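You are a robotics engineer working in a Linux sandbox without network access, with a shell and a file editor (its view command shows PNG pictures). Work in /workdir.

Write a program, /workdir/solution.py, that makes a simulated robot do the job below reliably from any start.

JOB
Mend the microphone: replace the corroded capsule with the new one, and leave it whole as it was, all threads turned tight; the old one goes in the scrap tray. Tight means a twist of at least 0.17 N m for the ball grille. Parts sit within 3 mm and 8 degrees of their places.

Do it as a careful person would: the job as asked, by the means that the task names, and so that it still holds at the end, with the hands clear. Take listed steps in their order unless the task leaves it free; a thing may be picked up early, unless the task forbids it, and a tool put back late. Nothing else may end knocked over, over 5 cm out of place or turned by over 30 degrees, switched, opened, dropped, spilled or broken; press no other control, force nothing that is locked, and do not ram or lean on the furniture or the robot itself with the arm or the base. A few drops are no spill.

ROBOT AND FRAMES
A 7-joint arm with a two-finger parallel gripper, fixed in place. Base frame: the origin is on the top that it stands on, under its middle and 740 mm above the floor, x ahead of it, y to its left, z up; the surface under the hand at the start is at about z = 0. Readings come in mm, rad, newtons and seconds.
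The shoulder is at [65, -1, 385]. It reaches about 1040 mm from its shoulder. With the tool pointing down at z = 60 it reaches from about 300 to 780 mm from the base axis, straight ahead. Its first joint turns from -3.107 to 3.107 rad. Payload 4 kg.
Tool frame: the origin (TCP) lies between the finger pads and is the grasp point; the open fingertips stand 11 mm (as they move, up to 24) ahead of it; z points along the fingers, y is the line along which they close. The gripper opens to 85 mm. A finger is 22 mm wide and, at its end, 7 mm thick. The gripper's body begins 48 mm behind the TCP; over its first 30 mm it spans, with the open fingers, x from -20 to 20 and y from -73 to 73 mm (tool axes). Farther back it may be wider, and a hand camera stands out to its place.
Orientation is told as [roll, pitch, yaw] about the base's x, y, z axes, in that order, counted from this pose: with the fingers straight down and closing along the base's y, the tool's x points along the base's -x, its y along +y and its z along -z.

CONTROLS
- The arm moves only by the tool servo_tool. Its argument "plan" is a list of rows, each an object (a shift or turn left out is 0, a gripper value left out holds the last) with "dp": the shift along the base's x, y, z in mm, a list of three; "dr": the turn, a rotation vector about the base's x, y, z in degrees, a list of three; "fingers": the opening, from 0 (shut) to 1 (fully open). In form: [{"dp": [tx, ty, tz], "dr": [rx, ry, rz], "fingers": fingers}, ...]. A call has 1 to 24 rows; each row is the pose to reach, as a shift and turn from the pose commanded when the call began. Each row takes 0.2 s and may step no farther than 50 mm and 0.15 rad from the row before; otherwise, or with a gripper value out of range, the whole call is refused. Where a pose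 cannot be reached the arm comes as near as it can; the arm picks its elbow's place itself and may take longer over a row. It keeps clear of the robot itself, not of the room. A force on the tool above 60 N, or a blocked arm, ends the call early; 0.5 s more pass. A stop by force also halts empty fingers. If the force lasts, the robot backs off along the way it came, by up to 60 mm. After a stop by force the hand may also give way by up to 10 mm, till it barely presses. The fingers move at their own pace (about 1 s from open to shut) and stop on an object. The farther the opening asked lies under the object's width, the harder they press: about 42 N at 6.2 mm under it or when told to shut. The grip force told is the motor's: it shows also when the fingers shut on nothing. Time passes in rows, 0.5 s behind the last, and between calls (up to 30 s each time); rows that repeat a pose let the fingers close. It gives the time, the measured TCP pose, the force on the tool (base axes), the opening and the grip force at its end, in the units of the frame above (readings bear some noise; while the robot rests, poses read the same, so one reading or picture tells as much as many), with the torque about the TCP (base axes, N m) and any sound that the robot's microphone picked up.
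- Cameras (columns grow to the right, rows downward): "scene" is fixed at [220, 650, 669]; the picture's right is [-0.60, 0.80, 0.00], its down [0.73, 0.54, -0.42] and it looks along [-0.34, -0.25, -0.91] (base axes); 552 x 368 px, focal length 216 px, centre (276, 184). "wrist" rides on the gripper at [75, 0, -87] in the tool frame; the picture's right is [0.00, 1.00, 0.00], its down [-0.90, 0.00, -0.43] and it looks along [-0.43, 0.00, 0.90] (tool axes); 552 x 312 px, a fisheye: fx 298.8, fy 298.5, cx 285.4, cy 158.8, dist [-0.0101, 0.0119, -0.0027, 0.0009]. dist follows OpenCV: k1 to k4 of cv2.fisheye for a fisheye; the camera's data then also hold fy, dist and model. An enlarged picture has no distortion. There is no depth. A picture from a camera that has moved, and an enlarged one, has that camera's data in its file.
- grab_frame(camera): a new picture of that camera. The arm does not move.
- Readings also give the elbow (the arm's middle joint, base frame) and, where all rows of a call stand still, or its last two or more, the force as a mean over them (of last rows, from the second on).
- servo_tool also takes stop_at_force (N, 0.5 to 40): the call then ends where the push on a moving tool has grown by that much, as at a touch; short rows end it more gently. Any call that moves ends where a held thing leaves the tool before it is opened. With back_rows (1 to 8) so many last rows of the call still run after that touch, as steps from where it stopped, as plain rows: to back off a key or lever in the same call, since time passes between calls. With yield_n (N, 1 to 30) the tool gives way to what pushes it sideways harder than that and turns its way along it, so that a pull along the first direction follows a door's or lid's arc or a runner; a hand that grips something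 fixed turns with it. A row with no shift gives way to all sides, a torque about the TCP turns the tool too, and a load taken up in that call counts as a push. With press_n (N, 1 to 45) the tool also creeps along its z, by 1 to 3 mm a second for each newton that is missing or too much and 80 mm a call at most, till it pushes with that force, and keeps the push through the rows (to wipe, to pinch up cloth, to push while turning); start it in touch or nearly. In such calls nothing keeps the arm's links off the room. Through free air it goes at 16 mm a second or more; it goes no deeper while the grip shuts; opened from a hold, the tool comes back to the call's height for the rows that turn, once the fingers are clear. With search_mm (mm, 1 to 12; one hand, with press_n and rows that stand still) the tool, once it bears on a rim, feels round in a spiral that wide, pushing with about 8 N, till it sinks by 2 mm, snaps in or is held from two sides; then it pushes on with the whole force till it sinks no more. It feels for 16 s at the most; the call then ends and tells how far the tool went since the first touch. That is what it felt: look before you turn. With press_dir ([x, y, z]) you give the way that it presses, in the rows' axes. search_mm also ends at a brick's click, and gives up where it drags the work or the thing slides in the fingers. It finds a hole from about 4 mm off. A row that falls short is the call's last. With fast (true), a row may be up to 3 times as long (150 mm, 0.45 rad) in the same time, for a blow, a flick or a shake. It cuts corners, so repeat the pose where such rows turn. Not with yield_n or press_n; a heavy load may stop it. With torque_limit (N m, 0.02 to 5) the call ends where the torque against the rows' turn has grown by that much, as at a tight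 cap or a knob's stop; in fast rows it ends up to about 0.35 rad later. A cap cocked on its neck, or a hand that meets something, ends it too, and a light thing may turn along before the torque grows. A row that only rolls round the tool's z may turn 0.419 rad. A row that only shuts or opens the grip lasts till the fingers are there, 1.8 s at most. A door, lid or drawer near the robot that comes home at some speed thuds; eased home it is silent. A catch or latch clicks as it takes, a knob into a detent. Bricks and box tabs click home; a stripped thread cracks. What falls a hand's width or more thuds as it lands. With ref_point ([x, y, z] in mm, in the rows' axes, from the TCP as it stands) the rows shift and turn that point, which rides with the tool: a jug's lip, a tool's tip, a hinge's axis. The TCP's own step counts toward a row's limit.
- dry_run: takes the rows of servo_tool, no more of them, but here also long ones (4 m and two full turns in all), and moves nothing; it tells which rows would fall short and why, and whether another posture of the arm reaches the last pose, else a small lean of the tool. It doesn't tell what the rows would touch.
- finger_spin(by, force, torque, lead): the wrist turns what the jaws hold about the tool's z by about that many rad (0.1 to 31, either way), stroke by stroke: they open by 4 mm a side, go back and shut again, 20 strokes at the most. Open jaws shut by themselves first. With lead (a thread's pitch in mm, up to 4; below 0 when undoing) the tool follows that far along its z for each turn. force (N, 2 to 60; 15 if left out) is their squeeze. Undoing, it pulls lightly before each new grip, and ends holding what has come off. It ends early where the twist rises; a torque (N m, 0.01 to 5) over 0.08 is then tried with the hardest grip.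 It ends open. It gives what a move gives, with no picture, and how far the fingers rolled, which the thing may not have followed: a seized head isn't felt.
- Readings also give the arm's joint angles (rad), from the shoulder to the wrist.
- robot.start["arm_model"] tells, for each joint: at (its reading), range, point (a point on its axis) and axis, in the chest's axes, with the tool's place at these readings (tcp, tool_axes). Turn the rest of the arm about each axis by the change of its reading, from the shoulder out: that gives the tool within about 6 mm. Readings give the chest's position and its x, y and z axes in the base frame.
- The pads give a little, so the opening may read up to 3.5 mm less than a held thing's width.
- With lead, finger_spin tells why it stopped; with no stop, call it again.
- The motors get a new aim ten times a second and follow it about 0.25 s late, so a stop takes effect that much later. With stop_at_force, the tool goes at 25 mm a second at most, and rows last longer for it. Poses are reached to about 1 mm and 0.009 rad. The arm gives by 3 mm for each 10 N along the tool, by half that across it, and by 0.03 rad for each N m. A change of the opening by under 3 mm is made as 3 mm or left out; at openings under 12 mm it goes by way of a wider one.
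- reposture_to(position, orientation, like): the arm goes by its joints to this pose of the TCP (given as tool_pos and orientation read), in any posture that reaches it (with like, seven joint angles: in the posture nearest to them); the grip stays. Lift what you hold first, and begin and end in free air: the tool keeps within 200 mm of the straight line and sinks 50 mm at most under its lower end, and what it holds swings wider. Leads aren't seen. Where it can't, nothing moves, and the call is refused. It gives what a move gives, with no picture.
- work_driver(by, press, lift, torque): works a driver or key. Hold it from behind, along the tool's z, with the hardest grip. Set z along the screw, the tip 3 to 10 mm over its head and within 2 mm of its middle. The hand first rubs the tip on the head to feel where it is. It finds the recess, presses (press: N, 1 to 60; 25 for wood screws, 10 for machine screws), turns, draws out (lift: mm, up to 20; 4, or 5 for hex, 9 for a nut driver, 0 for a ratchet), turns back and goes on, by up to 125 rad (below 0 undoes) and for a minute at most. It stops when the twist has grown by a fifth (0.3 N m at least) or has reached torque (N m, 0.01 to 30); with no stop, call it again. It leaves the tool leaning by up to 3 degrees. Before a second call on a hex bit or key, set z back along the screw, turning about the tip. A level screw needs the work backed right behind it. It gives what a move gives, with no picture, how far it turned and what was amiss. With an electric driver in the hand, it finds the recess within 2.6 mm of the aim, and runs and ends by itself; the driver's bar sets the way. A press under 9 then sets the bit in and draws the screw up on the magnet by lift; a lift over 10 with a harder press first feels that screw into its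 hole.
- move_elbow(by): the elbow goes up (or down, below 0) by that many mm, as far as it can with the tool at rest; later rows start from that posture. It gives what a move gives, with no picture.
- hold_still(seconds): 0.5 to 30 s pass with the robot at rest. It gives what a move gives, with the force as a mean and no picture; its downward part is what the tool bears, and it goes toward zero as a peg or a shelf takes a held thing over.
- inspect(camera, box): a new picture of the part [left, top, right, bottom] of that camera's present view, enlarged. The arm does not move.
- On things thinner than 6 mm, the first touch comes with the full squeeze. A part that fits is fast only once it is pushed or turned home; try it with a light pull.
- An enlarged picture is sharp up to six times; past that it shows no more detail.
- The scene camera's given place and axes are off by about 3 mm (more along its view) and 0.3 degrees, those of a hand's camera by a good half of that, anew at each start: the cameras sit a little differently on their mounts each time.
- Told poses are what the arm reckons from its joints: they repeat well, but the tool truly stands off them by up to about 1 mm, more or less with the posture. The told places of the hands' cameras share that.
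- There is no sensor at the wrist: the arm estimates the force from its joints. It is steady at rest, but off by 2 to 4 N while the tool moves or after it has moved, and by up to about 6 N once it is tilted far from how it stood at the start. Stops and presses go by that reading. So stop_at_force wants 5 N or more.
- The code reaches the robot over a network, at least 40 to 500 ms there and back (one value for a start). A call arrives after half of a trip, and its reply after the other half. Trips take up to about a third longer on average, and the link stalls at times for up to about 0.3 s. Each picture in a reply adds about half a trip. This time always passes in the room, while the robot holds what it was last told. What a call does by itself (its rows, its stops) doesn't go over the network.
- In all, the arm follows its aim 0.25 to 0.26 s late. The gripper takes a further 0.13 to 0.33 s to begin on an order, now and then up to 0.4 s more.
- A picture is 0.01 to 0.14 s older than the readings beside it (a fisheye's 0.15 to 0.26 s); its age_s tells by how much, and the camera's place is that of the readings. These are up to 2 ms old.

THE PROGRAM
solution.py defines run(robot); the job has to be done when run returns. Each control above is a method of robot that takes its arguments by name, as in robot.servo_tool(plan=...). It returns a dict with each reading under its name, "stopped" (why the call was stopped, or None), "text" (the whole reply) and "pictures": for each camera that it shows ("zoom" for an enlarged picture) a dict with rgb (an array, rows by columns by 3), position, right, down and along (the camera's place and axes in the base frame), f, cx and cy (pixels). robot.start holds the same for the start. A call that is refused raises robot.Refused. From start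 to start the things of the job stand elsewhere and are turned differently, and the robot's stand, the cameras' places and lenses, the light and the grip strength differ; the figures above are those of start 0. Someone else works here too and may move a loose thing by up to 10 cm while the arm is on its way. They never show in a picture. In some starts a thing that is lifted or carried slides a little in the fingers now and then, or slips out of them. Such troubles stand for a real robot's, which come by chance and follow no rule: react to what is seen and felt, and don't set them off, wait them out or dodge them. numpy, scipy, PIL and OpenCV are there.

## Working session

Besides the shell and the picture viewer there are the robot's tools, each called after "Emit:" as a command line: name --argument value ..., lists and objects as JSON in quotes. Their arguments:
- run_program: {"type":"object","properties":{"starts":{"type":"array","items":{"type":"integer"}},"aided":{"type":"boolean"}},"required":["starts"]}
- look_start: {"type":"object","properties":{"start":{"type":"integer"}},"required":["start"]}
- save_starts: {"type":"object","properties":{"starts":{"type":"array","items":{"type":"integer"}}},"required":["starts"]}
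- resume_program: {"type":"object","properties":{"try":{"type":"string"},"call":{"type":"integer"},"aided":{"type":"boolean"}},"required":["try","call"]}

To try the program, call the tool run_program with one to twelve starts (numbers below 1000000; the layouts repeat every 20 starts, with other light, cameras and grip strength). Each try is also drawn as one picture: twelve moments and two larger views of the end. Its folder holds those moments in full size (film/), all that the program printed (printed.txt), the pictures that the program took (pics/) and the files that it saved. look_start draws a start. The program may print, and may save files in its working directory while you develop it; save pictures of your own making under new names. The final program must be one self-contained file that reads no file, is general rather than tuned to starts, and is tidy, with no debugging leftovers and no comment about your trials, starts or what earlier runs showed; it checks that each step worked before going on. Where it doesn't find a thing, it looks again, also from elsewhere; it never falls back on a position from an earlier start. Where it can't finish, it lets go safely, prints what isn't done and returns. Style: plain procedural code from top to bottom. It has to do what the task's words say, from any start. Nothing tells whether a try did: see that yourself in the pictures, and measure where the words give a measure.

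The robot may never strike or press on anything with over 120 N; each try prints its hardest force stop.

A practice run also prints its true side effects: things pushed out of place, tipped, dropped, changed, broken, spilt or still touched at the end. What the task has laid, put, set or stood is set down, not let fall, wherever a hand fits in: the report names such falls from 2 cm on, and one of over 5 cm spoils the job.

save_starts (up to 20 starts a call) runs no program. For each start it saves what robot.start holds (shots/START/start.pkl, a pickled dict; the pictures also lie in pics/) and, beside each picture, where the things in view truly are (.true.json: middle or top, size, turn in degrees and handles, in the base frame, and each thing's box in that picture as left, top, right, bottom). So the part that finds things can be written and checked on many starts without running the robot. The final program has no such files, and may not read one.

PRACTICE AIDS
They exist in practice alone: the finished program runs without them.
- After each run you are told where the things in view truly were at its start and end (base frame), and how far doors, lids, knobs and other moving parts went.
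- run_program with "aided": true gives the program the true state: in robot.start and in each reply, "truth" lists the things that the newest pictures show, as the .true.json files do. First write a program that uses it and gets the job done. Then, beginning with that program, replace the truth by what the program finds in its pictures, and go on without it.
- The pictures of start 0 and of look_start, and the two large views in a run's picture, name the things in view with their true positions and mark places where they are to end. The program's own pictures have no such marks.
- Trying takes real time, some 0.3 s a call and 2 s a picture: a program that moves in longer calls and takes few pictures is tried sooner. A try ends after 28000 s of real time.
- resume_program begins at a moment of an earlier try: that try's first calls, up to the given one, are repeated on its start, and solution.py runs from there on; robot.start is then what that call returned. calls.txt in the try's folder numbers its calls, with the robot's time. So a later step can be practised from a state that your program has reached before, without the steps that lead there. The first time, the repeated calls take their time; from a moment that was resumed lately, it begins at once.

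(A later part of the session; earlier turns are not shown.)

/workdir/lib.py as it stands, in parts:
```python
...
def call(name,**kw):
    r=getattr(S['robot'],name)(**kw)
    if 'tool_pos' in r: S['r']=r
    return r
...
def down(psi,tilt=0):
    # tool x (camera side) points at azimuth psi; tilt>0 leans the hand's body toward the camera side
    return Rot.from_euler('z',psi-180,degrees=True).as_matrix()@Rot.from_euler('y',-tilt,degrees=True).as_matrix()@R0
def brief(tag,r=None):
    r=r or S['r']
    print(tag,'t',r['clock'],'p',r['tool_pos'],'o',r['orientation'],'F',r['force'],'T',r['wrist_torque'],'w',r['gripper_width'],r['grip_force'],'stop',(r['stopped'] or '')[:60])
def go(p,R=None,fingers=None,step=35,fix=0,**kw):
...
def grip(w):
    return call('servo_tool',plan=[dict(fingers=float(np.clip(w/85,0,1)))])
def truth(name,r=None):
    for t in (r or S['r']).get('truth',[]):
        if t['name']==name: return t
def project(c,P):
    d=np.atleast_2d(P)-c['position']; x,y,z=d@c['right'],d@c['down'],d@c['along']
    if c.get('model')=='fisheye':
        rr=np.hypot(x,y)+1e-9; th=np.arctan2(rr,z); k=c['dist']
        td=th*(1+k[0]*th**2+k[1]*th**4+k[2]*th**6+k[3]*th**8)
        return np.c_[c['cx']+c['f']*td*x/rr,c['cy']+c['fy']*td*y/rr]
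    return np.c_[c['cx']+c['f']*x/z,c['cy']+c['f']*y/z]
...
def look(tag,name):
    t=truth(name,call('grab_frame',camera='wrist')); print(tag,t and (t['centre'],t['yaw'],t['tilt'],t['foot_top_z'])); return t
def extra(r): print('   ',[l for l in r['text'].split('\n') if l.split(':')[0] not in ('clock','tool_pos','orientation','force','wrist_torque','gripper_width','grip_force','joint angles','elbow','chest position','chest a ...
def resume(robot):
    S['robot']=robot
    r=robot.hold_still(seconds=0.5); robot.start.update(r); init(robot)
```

Emit:
resume_program --try "011_start0" --call 149 --aided true

```text
start 0: the program ran to its end; ended at 357 s after 64 calls; force stops 0; side effects: mic grille is still touched; mic capsule old was dropped, not set down; picture: runs/013_start0/film.png
truly, at the start (base frame, mm): new capsule middle [223.0, 393.0, 12.0], turned -44.0 degrees; ball grille middle [100.0, 570.0, 145.0], turned -90.0 degrees; scrap tray top [191.0, 823.0, 4.0], turned -87.0 degrees
truly, at the end (base frame, mm): pop filter middle [100.0, 570.0, 143.0], turned -87.0 degrees; ball grille middle [100.0, 571.0, 192.0], turned -85.0 degrees; corroded capsule middle [10.0, 744.0, 12.0], turned 4.0 degrees; scrap tray top [194.0, 823.0, 4.0], turned -84.0 degrees; scrap tray middle [194.0, 823.0, 11.0], turned -84.0 degrees; leaflet middle [427.0, 701.0, 133.0], turned -94.0 degrees
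37.7] T [0.04, -0.01, 0.01] w 0.0 32.3 stop 
None
push t 314.4 p [100.0, 569.1, 172.5] o [0.024, 0.0, -0.175] F [-0.4, -6.1, 42.2] T [0.02, 0.02, -0.01] w 0.0 32.2 stop 
None
push t 315.4 p [99.9, 569.0, 172.5] o [0.026, 0.0, -0.174] F [0.3, -6.6, 45.1] T [0.0, -0.01, 0.01] w 0.0 32.3 stop 
None
push t 316.4 p [99.9, 569.0, 172.5] o [0.028, 0.0, -0.174] F [0.3, -8.8, 50.1] T [-0.05, 0.01, 0.01] w 0.0 31.6 stop 
None
in ([100.0, 570.0, 131.0], -20.0, 0, [112.0, 149.0])
g36 t 325.9 p [-29.9, 601.0, 26.4] o [0.003, -0.002, -0.175] F [-0.3, 0.7, -0.7] T [-0.03, 0.06, -0.06] w 36.0 0.1 stop 
g31 t 327.3 p [-29.9, 601.0, 26.4] o [0.003, -0.002, -0.175] F [-0.4, 0.7, -0.7] T [-0.03, 0.05, -0.06] w 31.1 1.5 stop 
over ([101.0, 570.0, 185.0], -87.0, 0, [172.0, 197.0])
over t 332.9 p [100.0, 569.4, 180.3] o [0.003, -0.005, -0.174] F [-0.3, -0.6, 0.3] T [0.08, 0.07, 0.05] w 31.1 1.3 stop 
dn t 333.9 p [100.0, 569.4, 176.7] o [0.002, -0.004, -0.174] F [-1.1, -1.2, 0.3] T [0.15, -0.01, -0.01] w 31.1 1.1 stop 
    ([100.0, 570.0, 162.0], -87.0, 0, [149.0, 174.0])
dn t 335.1 p [99.8, 569.3, 174.0] o [0.003, -0.004, -0.174] F [-1.1, -0.7, 1.1] T [0.11, 0.06, -0.01] w 31.1 1.2 stop 
    ([100.0, 570.0, 159.0], -87.0, 0, [147.0, 171.0])
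dn t 336.2 p [100.0, 569.7, 170.7] o [0.003, -0.004, -0.174] F [0.7, -0.8, 1.6] T [0.07, 0.26, -0.06] w 31.1 1.5 stop 
    ([100.0, 570.0, 155.0], -87.0, 0, [143.0, 168.0])
dn t 337.4 p [99.8, 569.7, 167.7] o [0.003, -0.004, -0.174] F [0.3, -1.0, 1.0] T [0.12, 0.34, 0.04] w 31.1 0.3 stop 
    ([100.0, 570.0, 152.0], -87.0, 1, [140.0, 165.0])
dn t 338.5 p [100.6, 569.4, 164.7] o [0.003, -0.004, -0.174] F [0.5, -0.5, 0.1] T [0.19, 0.31, 0.0] w 30.8 0.5 stop 
    ([100.0, 570.0, 149.0], -87.0, 2, [137.0, 162.0])
dn t 339.6 p [100.4, 569.1, 161.6] o [0.003, -0.004, -0.174] F [0.4, 0.3, -0.2] T [0.13, 0.19, 0.11] w 31.5 3.0 stop 
    ([100.0, 570.0, 146.0], -87.0, 2, [134.0, 159.0])
dn t 340.8 p [100.5, 569.5, 158.7] o [0.003, -0.004, -0.174] F [-0.1, -0.2, 1.1] T [0.21, 0.09, 0.14] w 31.5 3.3 stop 
    ([100.0, 570.0, 143.0], -87.0, 2, [131.0, 156.0])
dn t 342.0 p [100.4, 569.4, 157.8] o [0.003, -0.005, -0.174] F [0.1, -1.6, 4.7] T [0.14, 0.06, 0.13] w 31.8 3.0 stop 
    ([101.0, 570.0, 143.0], -87.0, 0, [131.0, 155.0])
on ([100.0, 570.0, 143.0], -87.0, 0, [131.0, 155.0])
grip t 352.0 p [-30.3, 520.6, 29.5] o [-0.005, 0.0, -0.175] F [-0.2, -2.4, 0.3] T [0.21, -0.04, -0.07] w 50.0 40.2 stop 
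over ([100.0, 571.0, 192.0], -85.0, 0, [165.0, 219.0])
```

```bash
cd /workdir; d=$(ls -d runs/* | tail -1); sed 's/ o \[[^]]*\]//; s/ T \[[^]]*\]//' $d/printed.txt | cut -c1-120 | grep -v None| head -18; tail -1 $d/calls.txt
```

```text
eased t 296.4 p [99.9, 570.1, 154.2] F [-0.5, -1.3, 0.9] w 23.4 41.9 stop 
touch t 302.4 p [99.8, 570.0, 173.7] F [-0.3, -0.5, 1.3] w 0.0 31.5 stop stopped in row 1: the force on the tool changed
push t 303.4 p [99.9, 570.3, 173.6] F [-0.5, -1.2, 3.9] w 0.0 30.7 stop 
push t 304.4 p [99.9, 570.1, 173.6] F [-0.7, -1.3, 8.1] w 0.0 31.3 stop 
push t 305.4 p [99.9, 570.3, 173.5] F [-0.7, -2.1, 11.2] w 0.0 31.9 stop 
push t 306.4 p [99.9, 570.2, 173.5] F [-0.2, -1.7, 14.9] w 0.0 32.0 stop 
push t 307.4 p [99.9, 570.4, 173.4] F [-0.3, -2.7, 18.0] w 0.0 31.9 stop 
push t 308.4 p [99.9, 570.2, 173.4] F [-0.1, -3.0, 21.9] w 0.0 31.7 stop 
push t 309.4 p [100.0, 570.2, 173.3] F [-0.6, -3.1, 24.8] w 0.0 31.5 stop 
push t 310.4 p [100.0, 569.3, 172.6] F [0.0, -3.2, 27.9] w 0.0 32.1 stop 
snap
push t 311.4 p [100.0, 569.2, 172.6] F [0.1, -3.3, 30.7] w 0.0 32.2 stop 
push t 312.4 p [99.9, 569.1, 172.5] F [0.4, -3.7, 34.4] w 0.0 32.1 stop 
push t 313.4 p [99.9, 569.1, 172.5] F [0.2, -5.0, 37.7] w 0.0 32.3 stop 
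push t 314.4 p [100.0, 569.1, 172.5] F [-0.4, -6.1, 42.2] w 0.0 32.2 stop 
push t 315.4 p [99.9, 569.0, 172.5] F [0.3, -6.6, 45.1] w 0.0 32.3 stop 
push t 316.4 p [99.9, 569.0, 172.5] F [0.3, -8.8, 50.1] w 0.0 31.6 stop 
in ([100.0, 570.0, 131.0], -20.0, 0, [112.0, 149.0])
213 357.0 s inspect
```

```bash
cd /workdir; cat > m.py <<'EOF'
def run(robot):
    resume(robot)
    M=np.array([100,570,0.]); R=down(170)
    go(M+[0,-0.7,188],R,fix=1); brief('over')
    go(M+[0,-0.7,140],R,stop_at_force=6); brief('touch'); look('   ','ball grille'); look('   ','pop filter')
    for k in range(3):
        r=call('finger_spin',by=31,force=20,torque=0.25,lead=1.0); brief('spin'); extra(r); print(r['stopped'], r['joint angles']); look('   ','ball grille')
        if r['stopped']: break
    grip(0); brief('grip')
    for i in range(8):
        r=call('servo_tool',plan=[dict(dr=[0,0,-0.4])]*3); brief('twist'); look('   ','ball grille')
        if abs(r['wrist_torque'][2])>0.45: break
EOF
cat lib.py m.py > solution.py
```

```text
(no output)
```

Emit:
resume_program --try "013_start0" --call 213 --aided true

```text
start 0: the program ran to its end; ended at 472 s after 27 calls; force stops 0; side effects: mic grille is still touched; mic capsule old was dropped, not set down; picture: runs/014_start0/film.png
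truly, at the start (base frame, mm): new capsule middle [223.0, 393.0, 12.0], turned -44.0 degrees; ball grille middle [100.0, 570.0, 145.0], turned -90.0 degrees; scrap tray top [191.0, 823.0, 4.0], turned -87.0 degrees
truly, at the end (base frame, mm): pop filter middle [100.0, 570.0, 143.0], turned -87.0 degrees; ball grille middle [100.0, 570.0, 145.0], turned -83.0 degrees; corroded capsule middle [10.0, 744.0, 12.0], turned 4.0 degrees; scrap tray top [194.0, 823.0, 4.0], turned -84.0 degrees; scrap tray middle [194.0, 823.0, 11.0], turned -84.0 degrees; leaflet middle [427.0, 701.0, 133.0], turned -94.0 degrees
opped in row 2: the force on the tool changed by as much a
    ([100.0, 570.0, 148.0], -85.0, 0, [121.0, 175.0])
    ([100.0, 570.0, 143.0], -87.0, 0, [131.0, 155.0])
spin t 430.4 p [100.7, 569.6, 149.2] o [0.017, 0.004, 2.965] F [-1.0, -1.4, -0.5] T [0.34, -0.24, -0.03] w 73.8 0.0 stop 
    ['mean force: [-0.9, -1.49, -0.53]', 'fingers rolled: 15.708', 'strokes: 6']
None [1.58, 0.89, 0.154, 1.339, -0.145, 0.941, -1.571]
    ([100.0, 570.0, 146.0], 95.0, 0, [119.0, 173.0])
spin t 458.4 p [100.3, 569.6, 149.9] o [0.005, -0.019, -2.175] F [-0.3, 0.0, -1.4] T [0.05, -0.08, -0.05] w 73.8 0.1 stop the twist at the wrist rose to the torque asked for
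    ['mean force: [-0.25, 0.01, -1.21]', 'fingers rolled: 3.002', 'strokes: 3', 'stopped: the twist at the wrist rose to the torque asked for']
the twist at the wrist rose to the torque asked for [1.419, 0.899, -0.147, 1.328, 0.136, 0.944, -0.625]
    ([100.0, 570.0, 145.0], -80.0, 0, [118.0, 172.0])
grip t 460.6 p [100.3, 569.6, 150.1] o [0.005, -0.019, -2.175] F [-0.2, -0.1, -1.2] T [0.04, -0.06, -0.04] w 50.0 40.4 stop 
twist t 461.8 p [100.3, 569.6, 150.1] o [0.005, -0.019, -2.175] F [0.1, 0.0, -1.4] T [0.04, -0.06, 0.2] w 50.0 41.2 stop 
    ([100.0, 570.0, 145.0], -80.0, 0, [118.0, 172.0])
twist t 463.2 p [100.3, 569.6, 150.1] o [0.005, -0.019, -2.183] F [-0.1, 0.0, -1.4] T [0.04, -0.11, 0.24] w 50.0 40.8 stop 
    ([100.0, 570.0, 145.0], -80.0, 0, [118.0, 172.0])
twist t 464.5 p [100.3, 569.6, 150.1] o [0.005, -0.019, -2.183] F [-0.1, -0.1, -1.5] T [0.04, -0.11, 0.24] w 50.0 41.3 stop 
    ([100.0, 570.0, 145.0], -80.0, 0, [118.0, 172.0])
twist t 466.0 p [100.3, 569.6, 150.1] o [0.005, -0.019, -2.192] F [0.1, 0.1, -1.2] T [0.05, -0.03, 0.19] w 50.0 41.5 stop 
    ([100.0, 570.0, 145.0], -81.0, 0, [118.0, 172.0])
twist t 467.4 p [100.3, 569.6, 150.1] o [0.005, -0.02, -2.201] F [-0.1, -0.1, -1.7] T [0.06, -0.02, 0.21] w 50.0 40.7 stop 
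    ([100.0, 570.0, 145.0], -81.0, 0, [118.0, 172.0])
twist t 468.7 p [100.3, 569.6, 150.1] o [0.005, -0.019, -2.208] F [-0.3, 0.0, -1.7] T [0.04, -0.04, 0.23] w 50.0 41.2 stop 
    ([100.0, 570.0, 145.0], -82.0, 0, [118.0, 172.0])
twist t 470.1 p [100.3, 569.6, 150.1] o [0.005, -0.019, -2.216] F [-0.6, -0.1, -1.5] T [0.1, -0.11, 0.21] w 50.0 40.5 stop 
    ([100.0, 570.0, 145.0], -82.0, 0, [118.0, 172.0])
twist t 471.4 p [100.3, 569.6, 150.1] o [0.005, -0.019, -2.225] F [-0.2, -0.7, -1.5] T [0.22, 0.0, 0.23] w 50.0 41.4 stop 
    ([100.0, 570.0, 145.0], -83.0, 0, [118.0, 172.0])
```

```bash
cd /workdir; d=$(ls -d runs/* | tail -1); head -12 $d/printed.txt | cut -c1-320; tail -1 $d/calls.txt
```

```text
over t 359.4 p [100.1, 569.3, 187.9] o [-0.002, 0.0, -0.174] F [-1.7, 0.5, -0.4] T [-0.09, -0.26, -0.08] w 50.0 40.2 stop 
touch t 361.9 p [99.7, 569.9, 150.7] o [-0.002, 0.0, -0.173] F [-0.7, -1.6, 1.4] T [0.27, 0.03, 0.04] w 50.0 40.0 stop stopped in row 2: the force on the tool changed by as much a
    ([100.0, 570.0, 148.0], -85.0, 0, [121.0, 175.0])
    ([100.0, 570.0, 143.0], -87.0, 0, [131.0, 155.0])
spin t 430.4 p [100.7, 569.6, 149.2] o [0.017, 0.004, 2.965] F [-1.0, -1.4, -0.5] T [0.34, -0.24, -0.03] w 73.8 0.0 stop 
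    ['mean force: [-0.9, -1.49, -0.53]', 'fingers rolled: 15.708', 'strokes: 6']
None [1.58, 0.89, 0.154, 1.339, -0.145, 0.941, -1.571]
    ([100.0, 570.0, 146.0], 95.0, 0, [119.0, 173.0])
spin t 458.4 p [100.3, 569.6, 149.9] o [0.005, -0.019, -2.175] F [-0.3, 0.0, -1.4] T [0.05, -0.08, -0.05] w 73.8 0.1 stop the twist at the wrist rose to the torque asked for
    ['mean force: [-0.25, 0.01, -1.21]', 'fingers rolled: 3.002', 'strokes: 3', 'stopped: the twist at the wrist rose to the torque asked for']
the twist at the wrist rose to the torque asked for [1.419, 0.899, -0.147, 1.328, 0.136, 0.944, -0.625]
    ([100.0, 570.0, 145.0], -80.0, 0, [118.0, 172.0])
240 471.6 s grab_frame
```

```bash
cd /workdir; cat > m.py <<'EOF'
def run(robot):
    resume(robot)
    def tw(d,n,tag):
        for i in range(n):
            r=call('servo_tool',plan=[dict(dr=[0,0,d])]*3)
            t=truth('ball grille',robot.grab_frame(camera='wrist')) if tag=='held' else None
            print(tag,round(np.degrees(r['orientation'][2]),1),r['wrist_torque'][2],t and t['yaw'],r.get('heard'))
    grip(70)
    tw(2,4,'free back'); tw(-2,6,'free')
    grip(0)
    tw(-2,10,'held'); tw(-5,14,'held')
EOF
cat lib.py m.py > solution.py
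```

```text
(no output)
```

Emit:
resume_program --try "014_start0" --call 240 --aided true

```text
start 0: the program ran to its end; ended at 523 s after 62 calls; force stops 0; side effects: mic grille is still touched; mic capsule old was dropped, not set down; picture: runs/015_start0/film.png
truly, at the start (base frame, mm): new capsule middle [223.0, 393.0, 12.0], turned -44.0 degrees; ball grille middle [100.0, 570.0, 145.0], turned -90.0 degrees; scrap tray top [191.0, 823.0, 4.0], turned -87.0 degrees
truly, at the end (base frame, mm): ball grille middle [100.0, 570.0, 145.0], turned -86.0 degrees; corroded capsule middle [10.0, 744.0, 12.0], turned 4.0 degrees; scrap tray top [194.0, 823.0, 4.0], turned -84.0 degrees; scrap tray middle [194.0, 823.0, 11.0], turned -84.0 degrees; leaflet middle [427.0, 701.0, 133.0], turned -94.0 degrees
free back -126.2 -0.07 None None
free back -123.9 -0.04 None None
free back -122.1 -0.08 None None
free back -119.9 -0.06 None None
free -121.8 0.0 None None
free -123.6 0.04 None None
free -126.0 0.08 None None
free -128.0 -0.07 None None
free -129.8 -0.06 None None
free -131.7 -0.13 None None
held -133.1 0.15 -84.0 None
held -135.0 0.31 -86.0 None
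held -135.9 1.02 -86.0 None
held -138.4 0.84 -86.0 None
held -140.4 0.73 -86.0 None
held -142.5 0.61 -86.0 None
held -144.8 0.64 -86.0 None
held -146.8 0.53 -86.0 None
held -148.6 0.49 -86.0 None
held -151.2 0.29 -86.0 None
held -156.5 0.01 -86.0 None
held -160.7 0.47 -86.0 None
held -164.9 0.96 -86.0 None
held -170.5 0.8 -86.0 None
held -175.7 0.59 -86.0 None
held 179.1 0.29 -86.0 None
held 173.5 0.11 -86.0 None
held 169.4 0.48 -86.0 None
held 165.2 0.92 -86.0 None
held 159.4 0.77 -86.0 None
held 154.2 0.54 -86.0 None
held 148.8 0.37 -86.0 None
held 143.2 0.03 -86.0 None
held 139.3 0.6 -86.0 None
```

```bash
cd /workdir; cat > /tmp/c.py <<'EOF'
import sys,json,pickle
sys.path.insert(0,'/workdir')
from lib import *
np.set_printoptions(precision=2,suppress=True,linewidth=200)
for i in range(10):
    s=pickle.load(open(f'shots/{i}/start.pkl','rb'))
    th={t['name']:t for t in json.load(open(f'shots/{i}/pics/000_scene.true.json'))['things'] if t['name']!='scrap tray' or 'top' in t}
    M=np.array(th['ball grille']['centre'])*[1,1,0]; ya=np.radians(th['ball grille']['yaw']); e=np.array([np.cos(ya),np.sin(ya),0]); n=np.cross(Z,e)
    for cam in ('scene','wrist'):
        c=s['pictures'][cam]; L=np.log(cv2.GaussianBlur(c['rgb'].astype(np.float32),(0,0),0.8)+6)
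        F=np.dstack([L[...,0]-L[...,1],L[...,2]-L[...,1],L.mean(2)])
        def at(P):
            uv=np.round(project(c,P)).astype(int); ok=(uv[:,0]>=0)&(uv[:,0]<F.shape[1])&(uv[:,1]>=0)&(uv[:,1]<F.shape[0]); uv=uv[ok]
            return F[uv[:,1],uv[:,0]] if ok.any() else np.full((1,3),np.nan)
        g=np.mgrid[-200:200:8,-200:200:8].reshape(2,-1).T
        m=at(M+g[:,:1]*e+g[:,1:]*n); m=m[(m[:,0]<-0.12)&(m[:,1]<0)]
        mat=np.median(m,0)
        o=at([M+e*a+n*b+Z*7 for a in(-35,35) for b in(-18,18)]); o=o[np.argmax(o[:,0]-o[:,1])]
        T=th['scrap tray']; r=np.median(at([np.array(T['top'])+[a,b,0] for a in(-25,0,25) for b in(-25,0,25)]),0)
        b=at([np.array(th['new capsule']['centre'])+[a,b,6] for a in range(-8,9,2) for b in range(-8,9,2)]); b=b[np.argmax(b[:,1]-b[:,0])]
        print(i,cam,'mat',mat,'5-95',np.percentile(m-mat,[5,95],axis=0)[:,:2].T.ravel(),'orange',o-mat,'red',r-mat,'blue',b-mat)
EOF
python3 /tmp/c.py 2>/dev/null
```

```text
0 scene mat [-0.15 -0.19  4.47] 5-95 [-0.02  0.02 -0.01  0.01] orange [ 0.54 -0.25  0.08] red [0.85 0.13 0.08] blue [-0.18  0.65 -0.47]
0 wrist mat [-0.15 -0.2   4.67] 5-95 [-0.02  0.02 -0.02  0.02] orange [ 0.62 -0.51 -0.37] red [ 1.03  0.1  -0.1 ] blue [-0.28  0.73 -0.42]
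1 scene mat [-0.2  -0.21  4.41] 5-95 [-0.02  0.03 -0.02  0.02] orange [ 0.65 -0.77 -0.41] red [ 1.33  0.05 -0.48] blue [ 0.03  0.42 -0.06]
1 wrist mat [-0.19 -0.23  4.42] 5-95 [-0.02  0.02 -0.01  0.01] orange [ 0.56 -0.33 -0.02] red [ 1.15  0.07 -0.34] blue [-0.25  0.7  -0.3 ]
2 scene mat [-0.21 -0.17  4.31] 5-95 [-0.02  0.04 -0.02  0.02] orange [ 0.65 -0.73 -0.18] red [ 1.04  0.06 -0.49] blue [ 0.07  0.46 -0.04]
2 wrist mat [-0.18 -0.14  4.44] 5-95 [-0.02  0.03 -0.03  0.02] orange [ 0.63 -0.73 -0.27] red [ 1.32  0.06 -0.48] blue [-0.33  0.72 -0.36]
3 scene mat [-0.18 -0.15  4.72] 5-95 [-0.02  0.02 -0.01  0.01] orange [ 0.57 -0.37 -0.22] red [ 0.96  0.09 -0.24] blue [-0.11  0.6  -0.29]
3 wrist mat [-0.2  -0.15  4.65] 5-95 [-0.02  0.02 -0.01  0.02] orange [nan nan nan] red [0.76 0.13 0.03] blue [-0.29  0.72 -0.44]
4 scene mat [-0.16 -0.19  4.52] 5-95 [-0.02  0.02 -0.02  0.01] orange [ 0.63 -0.57 -0.09] red [ 1.2   0.09 -0.26] blue [-0.05  0.6  -0.29]
4 wrist mat [-0.17 -0.21  4.54] 5-95 [-0.02  0.02 -0.02  0.02] orange [ 0.65 -0.74 -0.15] red [ 1.26  0.08 -0.38] blue [-0.09  0.64 -0.09]
5 scene mat [-0.16 -0.17  4.44] 5-95 [-0.02  0.02 -0.01  0.01] orange [ 0.58 -0.4  -0.34] red [0.85 0.13 0.09] blue [-0.12  0.59 -0.3 ]
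5 wrist mat [-0.15 -0.22  4.58] 5-95 [-0.03  0.02 -0.02  0.02] orange [ 0.65 -0.67 -0.53] red [ 0.59  0.09 -0.28] blue [-0.18  0.66 -0.24]
6 scene mat [-0.23 -0.17  4.48] 5-95 [-0.02  0.02 -0.01  0.01] orange [ 0.56 -0.31  0.05] red [ 1.11  0.07 -0.37] blue [-0.15  0.62 -0.16]
6 wrist mat [-0.16 -0.19  4.66] 5-95 [-0.01  0.02 -0.01  0.02] orange [nan nan nan] red [0.82 0.13 0.  ] blue [nan nan nan]
7 scene mat [-0.2  -0.15  4.5 ] 5-95 [-0.02  0.03 -0.03  0.01] orange [ 0.63 -0.61 -0.22] red [ 1.26  0.07 -0.36] blue [-0.15  0.66 -0.16]
7 wrist mat [-0.22 -0.15  4.47] 5-95 [-0.02  0.03 -0.02  0.02] orange [ 0.65 -0.73 -0.14] red [ 1.35  0.05 -0.46] blue [-0.24  0.73 -0.14]
8 scene mat [-0.21 -0.14  4.69] 5-95 [-0.02  0.03 -0.02  0.02] orange [ 0.52 -0.2   0.04] red [ 0.87  0.12 -0.03] blue [-0.16  0.59 -0.29]
8 wrist mat [-0.2  -0.13  4.87] 5-95 [-0.02  0.03 -0.02  0.02] orange [nan nan nan] red [0.7  0.1  0.08] blue [-0.21  0.62 -0.36]
9 scene mat [-0.18 -0.17  4.63] 5-95 [-0.02  0.02 -0.02  0.02] orange [ 0.56 -0.33 -0.14] red [ 0.94  0.1  -0.05] blue [-0.09  0.53 -0.31]
9 wrist mat [-0.17 -0.2   4.65] 5-95 [-0.02  0.02 -0.02  0.02] orange [ 0.64 -0.66 -0.39] red [ 1.25  0.08 -0.28] blue [ 0.14  0.06 -1.26]
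```

```bash
cd /workdir; cat > p1.py <<'EOF'
"""Replace a vocal microphone's capsule and close the microphone again.

Lengths are in mm and angles in degrees, in the base frame unless said otherwise.
A part's pose is its middle and its axis, the unit vector toward its top end.
The hand's attitude is a heading (where its camera side points) and a lean
(about the closing line; above 0 the hand's body leans to the camera side).
"""
from types import SimpleNamespace

import cv2
import numpy as np
from scipy import ndimage
from scipy.optimize import least_squares
from scipy.spatial.transform import Rotation

UP = np.array([0.0, 0.0, 1.0])
TOOL_DOWN = np.diag([-1.0, 1.0, -1.0])
SHOULDER = np.array([60.0, 0.0, 385.0])
WRIST_BACK = 310.0      # from the TCP to the wrist
WRIST_REACH = 712.0     # from the shoulder to the wrist, short of a straight elbow

# Colours as log(red/green), log(blue/green) and log brightness less the mat's: mean, spread.
COLOURS = {
    "mat": ((0.0, 0.0, -0.2), (0.06, 0.06, 0.7)),
    "foam": ((0.2, 0.17, -0.5), (0.08, 0.08, 0.5)),
    "black": ((0.18, 0.15, -1.1), (0.11, 0.11, 0.45)),
    "steel": ((0.2, 0.15, 0.2), (0.1, 0.1, 0.6)),
    "mesh": ((0.2, 0.15, -0.1), (0.1, 0.1, 0.8)),
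    "blue": ((-0.25, 0.7, -0.35), (0.3, 0.25, 0.6)),
    "rust": ((0.55, -0.25, -0.4), (0.2, 0.25, 0.7)),
    "olive": ((0.25, -0.3, -0.6), (0.17, 0.25, 0.7)),
    "brass": ((0.5, -0.9, 0.0), (0.2, 0.5, 0.8)),
    "maroon": ((0.85, 0.15, -0.6), (0.35, 0.15, 0.7)),
}


def capsule_profile(shell, band, face):
    return [(0, -18.5, "black", 0), (8, -18.5, "black", 0), (9, -17.5, "black", 0),
            (9, -7.5, shell, 0), (12, -7.5, shell, 1), (12, -4, band, 1), (12, 7.5, shell, 1),
            (12, 17.5, face, 1), (11, 18.5, face, 1), (0, 18.5, None, 0)]


# The parts are turned bodies. A profile lists (radius, height over the middle, colour of the
# surface from there on, whether a line shows there) from the bottom up.
PROFILES = {
    "new capsule": capsule_profile("steel", "blue", "steel"),
    "old capsule": capsule_profile("olive", "rust", "rust"),
    "filter": [(0, -12, "black", 0), (12.5, -12, "foam", 1), (16.5, -12, "foam", 0),
               (16.5, 9.5, "foam", 0), (14.8, 12, "foam", 0), (0, 12, None, 0)],
    "grille": [(0, -27, "black", 0), (17.5, -27, "steel", 1), (20.5, -27, "steel", 0),
               (20.5, -18, "mesh", 1), (23.5, -11, "mesh", 0), (25.3, -3.5, "black", 0),
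               (26, -3.5, "black", 1), (26, 3.5, "black", 1), (25.3, 3.5, "mesh", 0),
               (23.5, 11, "mesh", 0), (18.5, 20, "mesh", 0), (10, 25, "mesh", 0), (0, 27, None, 0)],
    "socket": [(0, -10, "maroon", 0), (20.5, -10, "maroon", 0), (20.5, -5.7, "maroon", 0),
               (19.8, -5, "maroon", 0), (16.5, -5, "brass", 0), (16.5, -0.5, "brass", 1),
               (16, 0, "brass", 0), (9.7, 0, "black", 1), (0, 0, None, 0)],
}


# ---------------------------------------------------------------- geometry

def unit(v):
    return v / np.linalg.norm(v, axis=-1, keepdims=True)


def level(heading):
    return np.array([np.cos(np.radians(heading)), np.sin(np.radians(heading)), 0.0])


def heading_of(v):
    return float(np.degrees(np.arctan2(v[1], v[0])))


def tilt_of(axis):
    return float(np.degrees(np.arccos(np.clip(axis[2], -1, 1))))


def axis_at(heading, tilt):
    return level(heading) * np.sin(np.radians(tilt)) + UP * np.cos(np.radians(tilt))


def wrap(angle):
    return (angle + 180.0) % 360.0 - 180.0


def flat(p):
    return np.array([p[0], p[1], 0.0])


def axes_around(axis):
    """Rows: two directions across the axis, and the axis."""
    across = unit(np.cross(axis, UP if abs(axis[2]) < 0.7 else [1.0, 0.0, 0.0]))
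    return np.array([across, np.cross(axis, across), axis])


def project(picture, points):
    d = np.asarray(points) - picture["position"]
    x, y, z = d @ picture["right"], d @ picture["down"], d @ picture["along"]
    if picture.get("model") == "fisheye":
        off = np.hypot(x, y) + 1e-9
        angle = np.arctan2(off, z)
        scale = angle * np.polyval([*picture["dist"][::-1], 1.0], angle ** 2) / off
    else:
        scale = 1.0 / np.maximum(z, 1e-3)
    return np.stack([picture["cx"] + picture["f"] * x * scale,
                     picture["cy"] + picture.get("fy", picture["f"]) * y * scale], -1)


def sample(image, pixels):
    """The image's values at these pixels, and which of them lie inside it."""
    height, width = image.shape[:2]
    u, v = pixels[..., 0], pixels[..., 1]
    inside = (u >= 0) & (u <= width - 1) & (v >= 0) & (v <= height - 1)
    count = u.size
    grid = np.zeros((-(-count // 1024) * 1024, 2), np.float32)
    grid[:count] = np.clip(pixels.reshape(-1, 2), -1, 2000)
    values = cv2.remap(image, grid.reshape(-1, 1024, 2), None, cv2.INTER_LINEAR,
                       borderMode=cv2.BORDER_REPLICATE)
    return values.reshape(len(grid), -1)[:count].reshape(u.shape + image.shape[2:]), inside


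# ---------------------------------------------------------------- the parts' shapes

def corners(name):
    return np.array([row[:2] for row in PROFILES[name]], float)


def rest_height(name, axis):
    """How high the middle lies when the part touches the table with its axis so."""
    r, h = corners(name).T
    return float(np.max(r * np.hypot(axis[0], axis[1]) - h * axis[2]))


def in_sight(name, points, eye):
    """Which points of the part its own body does not hide (all in the part's axes)."""
    r, h = corners(name).T
    steps = np.array([0.7, 1.5, 2.5, 4, 6, 9, 13, 18, 24, 32])
    ray = points[:, None] + unit(eye - points)[:, None] * steps[:, None]
    radius = np.interp(ray[..., 2], h + 1e-6 * np.arange(len(h)), r, left=0, right=0)
    return ~np.any(np.hypot(ray[..., 0], ray[..., 1]) < radius - 0.1, axis=1)


def ring(radius, height, angles):
    return np.stack(np.broadcast_arrays(radius * np.cos(angles), radius * np.sin(angles), height), -1)


def facing(start, end, points, eye):
    """Whether the surface between two profile corners faces the eye at these points."""
    normal = (unit(points * [1, 1, 0]) * (end[1] - start[1]) + UP * (start[0] - end[0]))
    return np.sum(normal * (eye - points), axis=1) > 0


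def outline(name, eye):
    """Points and tangents of the lines that the part shows to the eye, in its own axes."""
    profile, shape = PROFILES[name], corners(name)
    points, tangents = [], []
    for i in range(1, len(shape) - 1):
        angles = np.linspace(0, 2 * np.pi, int(shape[i, 0] * 4), endpoint=False)
        circle = ring(*shape[i], angles)
        below, above = facing(shape[i - 1], shape[i], circle, eye), facing(shape[i], shape[i + 1], circle, eye)
        shows = (below | above) if profile[i][3] else (below != above)
        points.append(circle[shows])
        tangents.append(ring(1.0, 0.0, angles[shows] + np.pi / 2))
        (r0, h0), (r1, h1) = shape[i], shape[i + 1]
        if h1 - h0 > 2:
            t = np.linspace(0.1, 0.9, int((h1 - h0) / 1.5))
            cosine = (r0 + (r1 - r0) / (h1 - h0) * (eye[2] - h0)) / (np.hypot(eye[0], eye[1]) + 1e-9)
            for side in (-1, 1) if abs(cosine) < 1 else ():
                angle = np.arctan2(eye[1], eye[0]) + side * np.arccos(cosine)
                points.append(ring(r0 + (r1 - r0) * t, h0 + (h1 - h0) * t, angle))
                tangents.append(np.tile(unit(ring(r1 - r0, h1 - h0, angle)), (len(t), 1)))
    points, tangents = np.concatenate(points), np.concatenate(tangents)
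    seen = in_sight(name, points, eye)
    return points[seen], tangents[seen]
EOF
cat > dev.py <<'EOF'
import json,pickle,glob
import numpy as np, cv2
def load(f):
    c={a:(np.array(b) if isinstance(b,list) else b) for a,b in json.load(open(f[:-3]+'json')).items()}
    c['rgb']=cv2.imread(f)[...,::-1].copy(); return c
def overlay(m,pic,name,c,a,sc=1.0,gamma=0.7,im=None,col=(255,255,0)):
    if im is None:
        im=np.clip(255*(pic['rgb']/255.)**gamma,0,255).astype(np.uint8); im=cv2.resize(im,None,fx=sc,fy=sc,interpolation=cv2.INTER_CUBIC)
    A=m.axes_around(a); P,T=m.outline(name,A@(pic['position']-c))
    for u,v in (m.project(pic,c+P@A)+0.5)*sc-0.5: cv2.circle(im,(int(u*16),int(v*16)),16,col,-1,cv2.LINE_AA,4)
    return im
def sheet(ims,out,cols=3):
    h=max(i.shape[0] for i in ims); w=max(i.shape[1] for i in ims); rows=-(-len(ims)//cols)
    W=np.zeros((h*rows,w*cols,3),np.uint8)
    for k,i in enumerate(ims): W[h*(k//cols):h*(k//cols)+i.shape[0],w*(k%cols):w*(k%cols)+i.shape[1]]=i
    cv2.imwrite(out,W[...,::-1])
EOF
cat > /tmp/ov.py <<'EOF'
import sys; sys.path.insert(0,'/workdir')
from dev import *; import p1 as m
U=m.UP
cases=[('runs/004_start0/pics/006_zoom.png','grille',[100,570,145],U),('runs/006_start0/pics/040_zoom.png','filter',[100,570,143],U),('runs/007_start0/pics/100_zoom.png','socket',[100,570,123],U),
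('runs/010_start0/pics/111_zoom.png','new capsule',[223,393,12],m.level(136)),('runs/011_start0/pics/182_zoom.png','new capsule',[100,570,131.5],U),('runs/004_start0/pics/013_zoom.png','grille',[100,570,145],U)]
sheet([overlay(m,load(f),n,np.array(c,float),a) for f,n,c,a in cases],'/tmp/t.png')
EOF
python3 /tmp/ov.py
```

```text
(no output)
```

View /tmp/t.png

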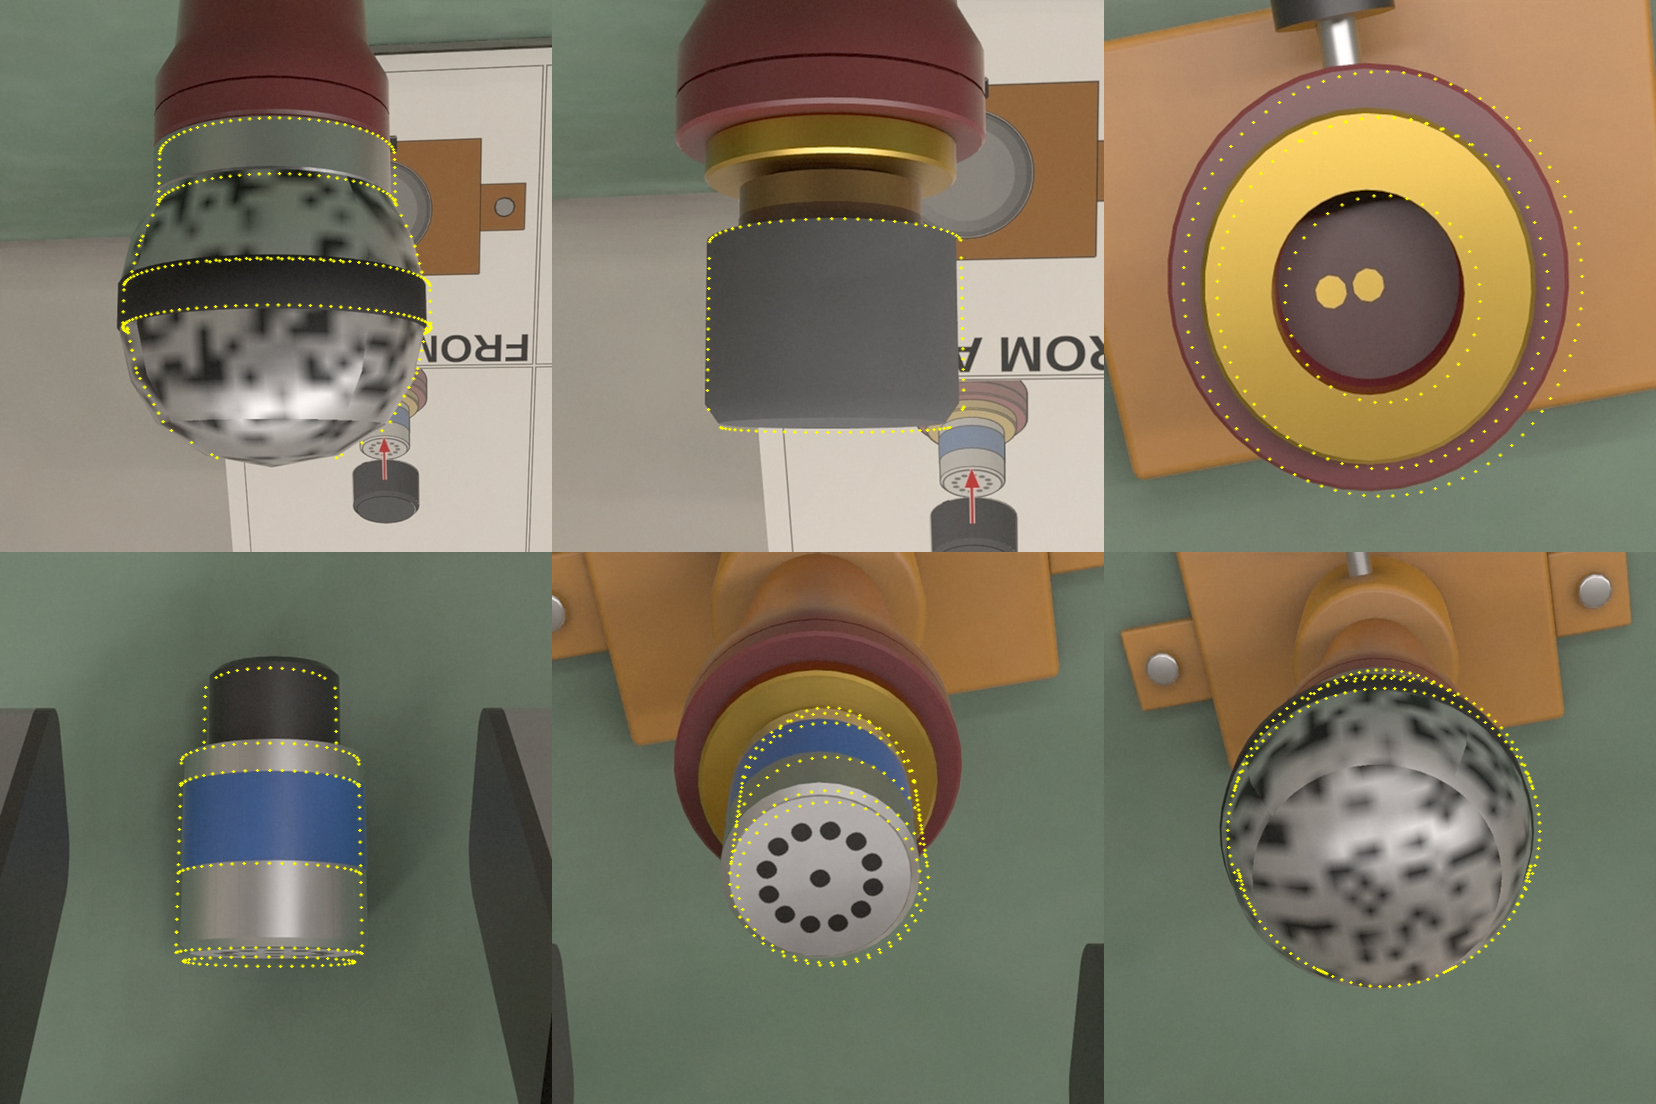

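```bash
cd /workdir; cat > p2.py <<'EOF'


def skin(name, eye):
    """Points of each colour that the part shows to the eye, and points just outside its outline."""
    profile, shape = PROFILES[name], corners(name)
    patches, rim = {}, []
    for start, end, row in zip(shape[:-1], shape[1:], profile):
        length = np.linalg.norm(end - start)
        count = int(length / 2.5)
        for t in (np.arange(count) + 0.5) / max(count, 1):
            radius, height = start + t * (end - start)
            circle = ring(radius, height, np.linspace(0, 2 * np.pi, int(radius * 1.3) + 2, endpoint=False) + t)
            outward = (unit(circle * [1, 1, 0]) * (end[1] - start[1]) + UP * (start[0] - end[0])) / length
            circle = circle[np.sum(outward * unit(eye - circle), axis=1) > 0.4]
            patches.setdefault(row[2], []).append(circle[in_sight(name, circle, eye)])
        rim.append(ring(*end, np.linspace(0, 2 * np.pi, 32, endpoint=False)))
    patches = {colour: np.concatenate(points) for colour, points in patches.items()}
    view = axes_around(unit(eye))
    rim = np.concatenate(rim) - eye
    rim = eye - rim * (np.linalg.norm(eye) / (rim @ view[2]))[:, None]
    around = ring(1.0, 0.0, np.linspace(0, 2 * np.pi, 36, endpoint=False)) @ view
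    edge = np.max(rim @ around.T, axis=0)
    cosines = np.maximum(around @ around.T, 1e-3)
    outside = around * (np.min(edge / cosines, axis=1) + 2.5)[:, None]
    return {colour: points for colour, points in patches.items() if len(points) >= 5}, outside


# ---------------------------------------------------------------- reading pictures

def prepare(picture):
    """Adds 'tint': each pixel's colour in the terms of COLOURS, so whatever the light."""
    blur = max(0.6, picture["f"] / 1100.0)
    log = np.log(cv2.GaussianBlur(picture["rgb"].astype(np.float32), (0, 0), blur) + 6.0)
    tint = np.dstack([log[..., 0] - log[..., 1], log[..., 2] - log[..., 1], log.mean(axis=2)])
    pixels = tint[::3, ::3].reshape(-1, 3)
    mat = np.array([-0.19, -0.18, np.median(pixels[:, 2])])
    for radius in (0.14, 0.08, 0.05):
        green = pixels[np.linalg.norm(pixels[:, :2] - mat[:2], axis=1) < radius]
        if len(green) > 200:
            mat = np.median(green, axis=0)
    picture["tint"] = (tint - mat).astype(np.float32)
    return picture


def likeness(tint, colour):
    """From 0 to 1, how well the tints go with a colour, or with what the parts stand before."""
    if colour == "ground":
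        return np.maximum(likeness(tint, "mat"), np.clip((tint[..., 0] - 0.33) / 0.12, 0, 1))
    mean, spread = np.array(COLOURS[colour], np.float32)
    return 1.0 / (1.0 + (np.sum(((tint - mean) / spread) ** 2, axis=-1) / 4.0) ** 2)


def colour_match(name, picture, middles, axis):
    """From 0 to 1 for each of these nearby places, how like the part the picture looks there."""
    axes = axes_around(axis)
    patches, outside = skin(name, axes @ (picture["position"] - middles.mean(axis=0)))
    total, weights = 0.0, 0.0
    for colour, points in [*patches.items(), ("ground", outside)]:
        tint, inside = sample(picture["tint"], project(picture, middles[:, None] + points @ axes))
        weight = weights if colour == "ground" else np.sqrt(len(points))
        total = total + weight * np.mean(likeness(tint, colour) * inside, axis=1)
        weights += weight
    return total / weights


def edge_strength(picture, pixels, normals, half):
    """From 0 to 1, how strongly the picture changes across these pixels."""
    a, inside = sample(picture["tint"], pixels + normals * half)
    b, _ = sample(picture["tint"], pixels - normals * half)
    contrast = np.linalg.norm((a - b) * [2.5, 2.5, 1.0], axis=-1)
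    return inside * contrast / (contrast + 0.15)


def drawn(name, picture, middle, axis):
    """The part's lines at a pose: points from its middle, their pixels and normals, pixels per mm."""
    axes = axes_around(axis)
    points, tangents = outline(name, axes @ (picture["position"] - middle))
    points, tangents = points @ axes, tangents @ axes
    pixels = project(picture, middle + points)
    along = unit(project(picture, middle + points + 0.1 * tangents) - pixels)
    scale = np.linalg.norm(project(picture, middle + picture["right"]) - project(picture, middle))
    return points, pixels, along[:, ::-1] * [1, -1], scale


def edge_match(name, picture, middles, axis):
    """From 0 to 1 for each of these nearby places, how well the part's lines meet edges."""
    points, _, normals, scale = drawn(name, picture, middles.mean(axis=0), axis)
    pixels = project(picture, middles[:, None] + points)
    return edge_strength(picture, pixels, normals, max(1.0, 0.35 * scale)).mean(axis=1)


def fit_edges(name, picture, middle, axis, frame, slack):
    """Draws the part's lines onto the picture's edges and returns its middle, axis and the
    share of the lines that lie on edges. slack tells how far it may shift along (mm) and turn
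    about (degrees) each of the frame's columns."""
    slack = np.concatenate([slack[:3], np.radians(slack[3:])])
    moved, share = np.zeros(6), 0.0
    for reach in (1.6, 1.6, 1.0, 1.0, 0.6, 0.6, 0.45):
        points, pixels, normals, scale = drawn(name, picture, middle, axis)
        offsets = np.linspace(-1, 1, 25) * max(reach, 1.5 / scale)
        strength = edge_strength(picture, pixels[:, None] + normals[:, None] * offsets[:, None] * scale,
                                 normals[:, None], max(0.8, 0.15 * scale))
        votes = strength * np.exp(-0.5 * (offsets / offsets[-1]) ** 2)
        votes = np.maximum(votes - 0.85 * votes.max(axis=1, keepdims=True), 0) * (
            np.abs(offsets - offsets[votes.argmax(axis=1)][:, None]) < 0.4) + 1e-12
        miss = votes @ offsets / votes.sum(axis=1)
        trust = np.clip((strength.max(axis=1) - 0.2) / 0.3, 0, 1)
        motions = [np.tile(d, (len(points), 1)) for d in frame.T] + [np.cross(d, points) for d in frame.T]
        slopes = np.stack([np.sum((project(picture, middle + points + 0.01 * m) - pixels) * normals, axis=1)
                           for m in motions], 1) / (0.01 * scale)
        step = np.zeros(6)
        for _ in range(4):
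            weight = trust / (1 + ((miss - slopes @ step) / (0.35 * reach)) ** 2) ** 2 / 0.6 ** 2
            step = np.linalg.solve(slopes.T @ (slopes * weight[:, None]) + np.diag(slack ** -2.0),
                                   slopes.T @ (weight * miss) - moved / slack ** 2)
        share = float(np.mean((trust > 0.5) & (np.abs(miss - slopes @ step) < 0.22)))
        moved += step
        middle = middle + frame @ step[:3]
        axis = Rotation.from_rotvec(frame @ step[3:]).apply(axis)
    return middle, axis, share


def grid_around(middle, first, second, reach, step):
    ticks = np.arange(-reach, reach + 1e-6, step)
    return middle + (ticks[:, None, None] * first + ticks[None, :, None] * second).reshape(-1, 3)
EOF
cat > /tmp/pf.py <<'EOF'
import sys; sys.path.insert(0,'/workdir')
from dev import *; import types
m=types.ModuleType('m'); exec(open('p1.py').read()+open('p2.py').read(),m.__dict__)
np.set_printoptions(precision=2,suppress=True,linewidth=200)
U=m.UP; M=np.array([100,570,0.])
cases=[('004_start0/pics/006','grille',M+145*U,U),('004_start0/pics/007','grille',M+145*U,U),('004_start0/pics/013','grille',M+145*U,U),
('006_start0/pics/040','filter',M+143*U,U),('006_start0/pics/043','filter',M+143*U,U),('011_start0/pics/186','filter',[-30,601,12],U),
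('007_start0/pics/100','socket',M+123*U,U),('007_start0/pics/098','socket',M+123*U,U),('007_start0/pics/069','old capsule',M+130.5*U,U),
('010_start0/pics/111','new capsule',[223,393,12],m.level(136)),('002_start0/pics/006','new capsule',[223,393,12],m.level(136)),('011_start0/pics/182','new capsule',M+131.5*U,U),('010_start0/pics/133','new capsule',[136,426,18.5],U)]
ims=[]
for f,n,c,a in cases:
    pic=m.prepare(load(f'runs/{f}_zoom.png')); c=np.array(c,float)
    g=m.grid_around(c,pic['right'],pic['down'],3,0.3); s=m.edge_match(n,pic,g,a); c1=g[s.argmax()]
    c2,a2,sh=m.fit_edges(n,pic,c1,a,np.eye(3),[3,3,3,3,3,3])
    A=m.axes_around(a2); pa,out=m.skin(n,A@(pic['position']-c2))
    print(f,n,'d',c2-c,'ang',np.degrees(np.arccos(a@a2)).round(1),'share %.2f edge %.2f col %.2f'%(sh,s.max(),m.colour_match(n,pic,c2[None],a2)[0]),{k:np.median(m.sample(pic['tint'],m.project(pic,c2+v@A))[0],0).round(2).tolist() for k,v in pa.items()}.__repr__().replace('0000000','')[:0])
    for k,v in pa.items(): print('      ',k,len(v),np.percentile(m.sample(pic['tint'],m.project(pic,c2+v@A))[0],[15,50,85],axis=0).T.round(2).ravel())
    if f[-3:] in('006','040','100','111','182','013') and len(ims)<7 and '002_' not in f: ims.append(overlay(m,pic,n,c2,a2))
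sheet(ims,'/tmp/t.png')
EOF
python3 /tmp/pf.py
```

```text
004_start0/pics/006 grille d [-0.95 -0.65 -0.17] ang 0.4 share 0.78 edge 0.68 col 0.63 
       black 24 [ 0.17  0.2   0.21  0.12  0.15  0.17 -1.55 -1.28 -0.99]
       steel 29 [ 0.05  0.09  0.17  0.04  0.06  0.07 -0.33 -0.17 -0.08]
       mesh 143 [ 0.06  0.19  0.21  0.03  0.13  0.17 -0.85 -0.12  0.32]
004_start0/pics/007 grille d [-1.37 -0.61 -0.09] ang 0.4 share 0.78 edge 0.68 col 0.62 
       black 23 [ 0.18  0.2   0.22  0.11  0.15  0.17 -1.61 -1.38 -1.04]
       steel 29 [ 0.06  0.1   0.17  0.04  0.06  0.07 -0.42 -0.27 -0.18]
       mesh 143 [ 0.07  0.19  0.21  0.03  0.13  0.17 -0.88 -0.2   0.23]
004_start0/pics/013 grille d [-0.82 -1.03  1.93] ang 1.0 share 0.94 edge 0.72 col 0.97 
       mesh 166 [ 0.14  0.2   0.22  0.1   0.13  0.17 -0.5   0.02  0.3 ]
006_start0/pics/040 filter d [ 1.83 -0.78 -0.6 ] ang 0.2 share 1.00 edge 0.78 col 0.63 
       foam 68 [ 0.17  0.18  0.19  0.17  0.19  0.2  -0.46 -0.24 -0.13]
006_start0/pics/043 filter d [ 0.86 -1.7  -2.29] ang 0.2 share 1.00 edge 0.81 col 0.99 
       foam 66 [ 0.19  0.19  0.2   0.19  0.2   0.2  -0.39 -0.21 -0.13]
011_start0/pics/186 filter d [ 0.44 -1.41 -1.66] ang 0.9 share 1.00 edge 0.73 col 0.99 
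       foam 66 [ 0.18  0.19  0.21  0.16  0.18  0.19 -0.58 -0.44 -0.12]
007_start0/pics/100 socket d [-0.89 -1.31  0.36] ang 0.3 share 1.00 edge 0.91 col 0.84 
       maroon 25 [ 0.46  0.55  0.68  0.17  0.18  0.18 -0.43 -0.25  0.  ]
       brass 36 [ 0.39  0.4   0.43 -0.8  -0.79 -0.76  0.02  0.24  0.49]
       black 24 [ 0.36  0.41  0.49  0.14  0.17  0.18 -0.74 -0.5  -0.29]
007_start0/pics/098 socket d [-1.17 -1.16  0.96] ang 0.6 share 1.00 edge 0.88 col 0.78 
       maroon 18 [ 0.85  0.93  0.96  0.05  0.19  0.21 -1.   -0.7  -0.66]
       brass 37 [ 0.5   0.52  0.55 -1.16 -1.05 -0.95 -0.83 -0.71 -0.55]
       black 24 [ 0.71  0.97  1.33 -0.37  0.08  0.26 -1.91 -1.63 -1.17]
007_start0/pics/069 old capsule d [-0.18 -0.95  0.23] ang 0.8 share 0.96 edge 0.78 col 0.94 
       rust 34 [ 0.36  0.46  0.47 -0.21 -0.18 -0.01 -0.88 -0.32 -0.1 ]
010_start0/pics/111 new capsule d [ 0.01 -0.78  1.59] ang 2.2 share 0.69 edge 0.61 col 0.97 
       black 18 [ 0.13  0.19  0.2   0.09  0.13  0.15 -0.96 -0.84 -0.59]
       steel 30 [ 0.07  0.18  0.2   0.05  0.11  0.16 -0.04  0.34  0.63]
       blue 24 [-0.35 -0.28 -0.2   0.67  0.71  0.74 -0.3  -0.15  0.01]
002_start0/pics/006 new capsule d [-0.93 -2.03 -1.53] ang 2.3 share 0.86 edge 0.63 col 0.96 
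       black 18 [ 0.16  0.2   0.21  0.11  0.13  0.15 -1.06 -0.87 -0.41]
       steel 30 [ 0.09  0.2   0.21  0.06  0.11  0.13 -0.17  0.16  0.27]
       blue 24 [-0.36 -0.3  -0.26  0.7   0.73  0.75 -0.42 -0.19 -0.15]
011_start0/pics/182 new capsule d [-0.98 -0.95  0.16] ang 0.8 share 0.93 edge 0.80 col 0.94 
       steel 34 [ 0.19  0.2   0.21  0.16  0.18  0.19 -0.73  0.47  0.65]
010_start0/pics/133 new capsule d [ 0.1  -1.56 -0.29] ang 0.7 share 0.89 edge 0.74 col 0.88 
       steel 43 [-0.01  0.19  0.2   0.03  0.15  0.18 -0.16  0.2   0.55]
```

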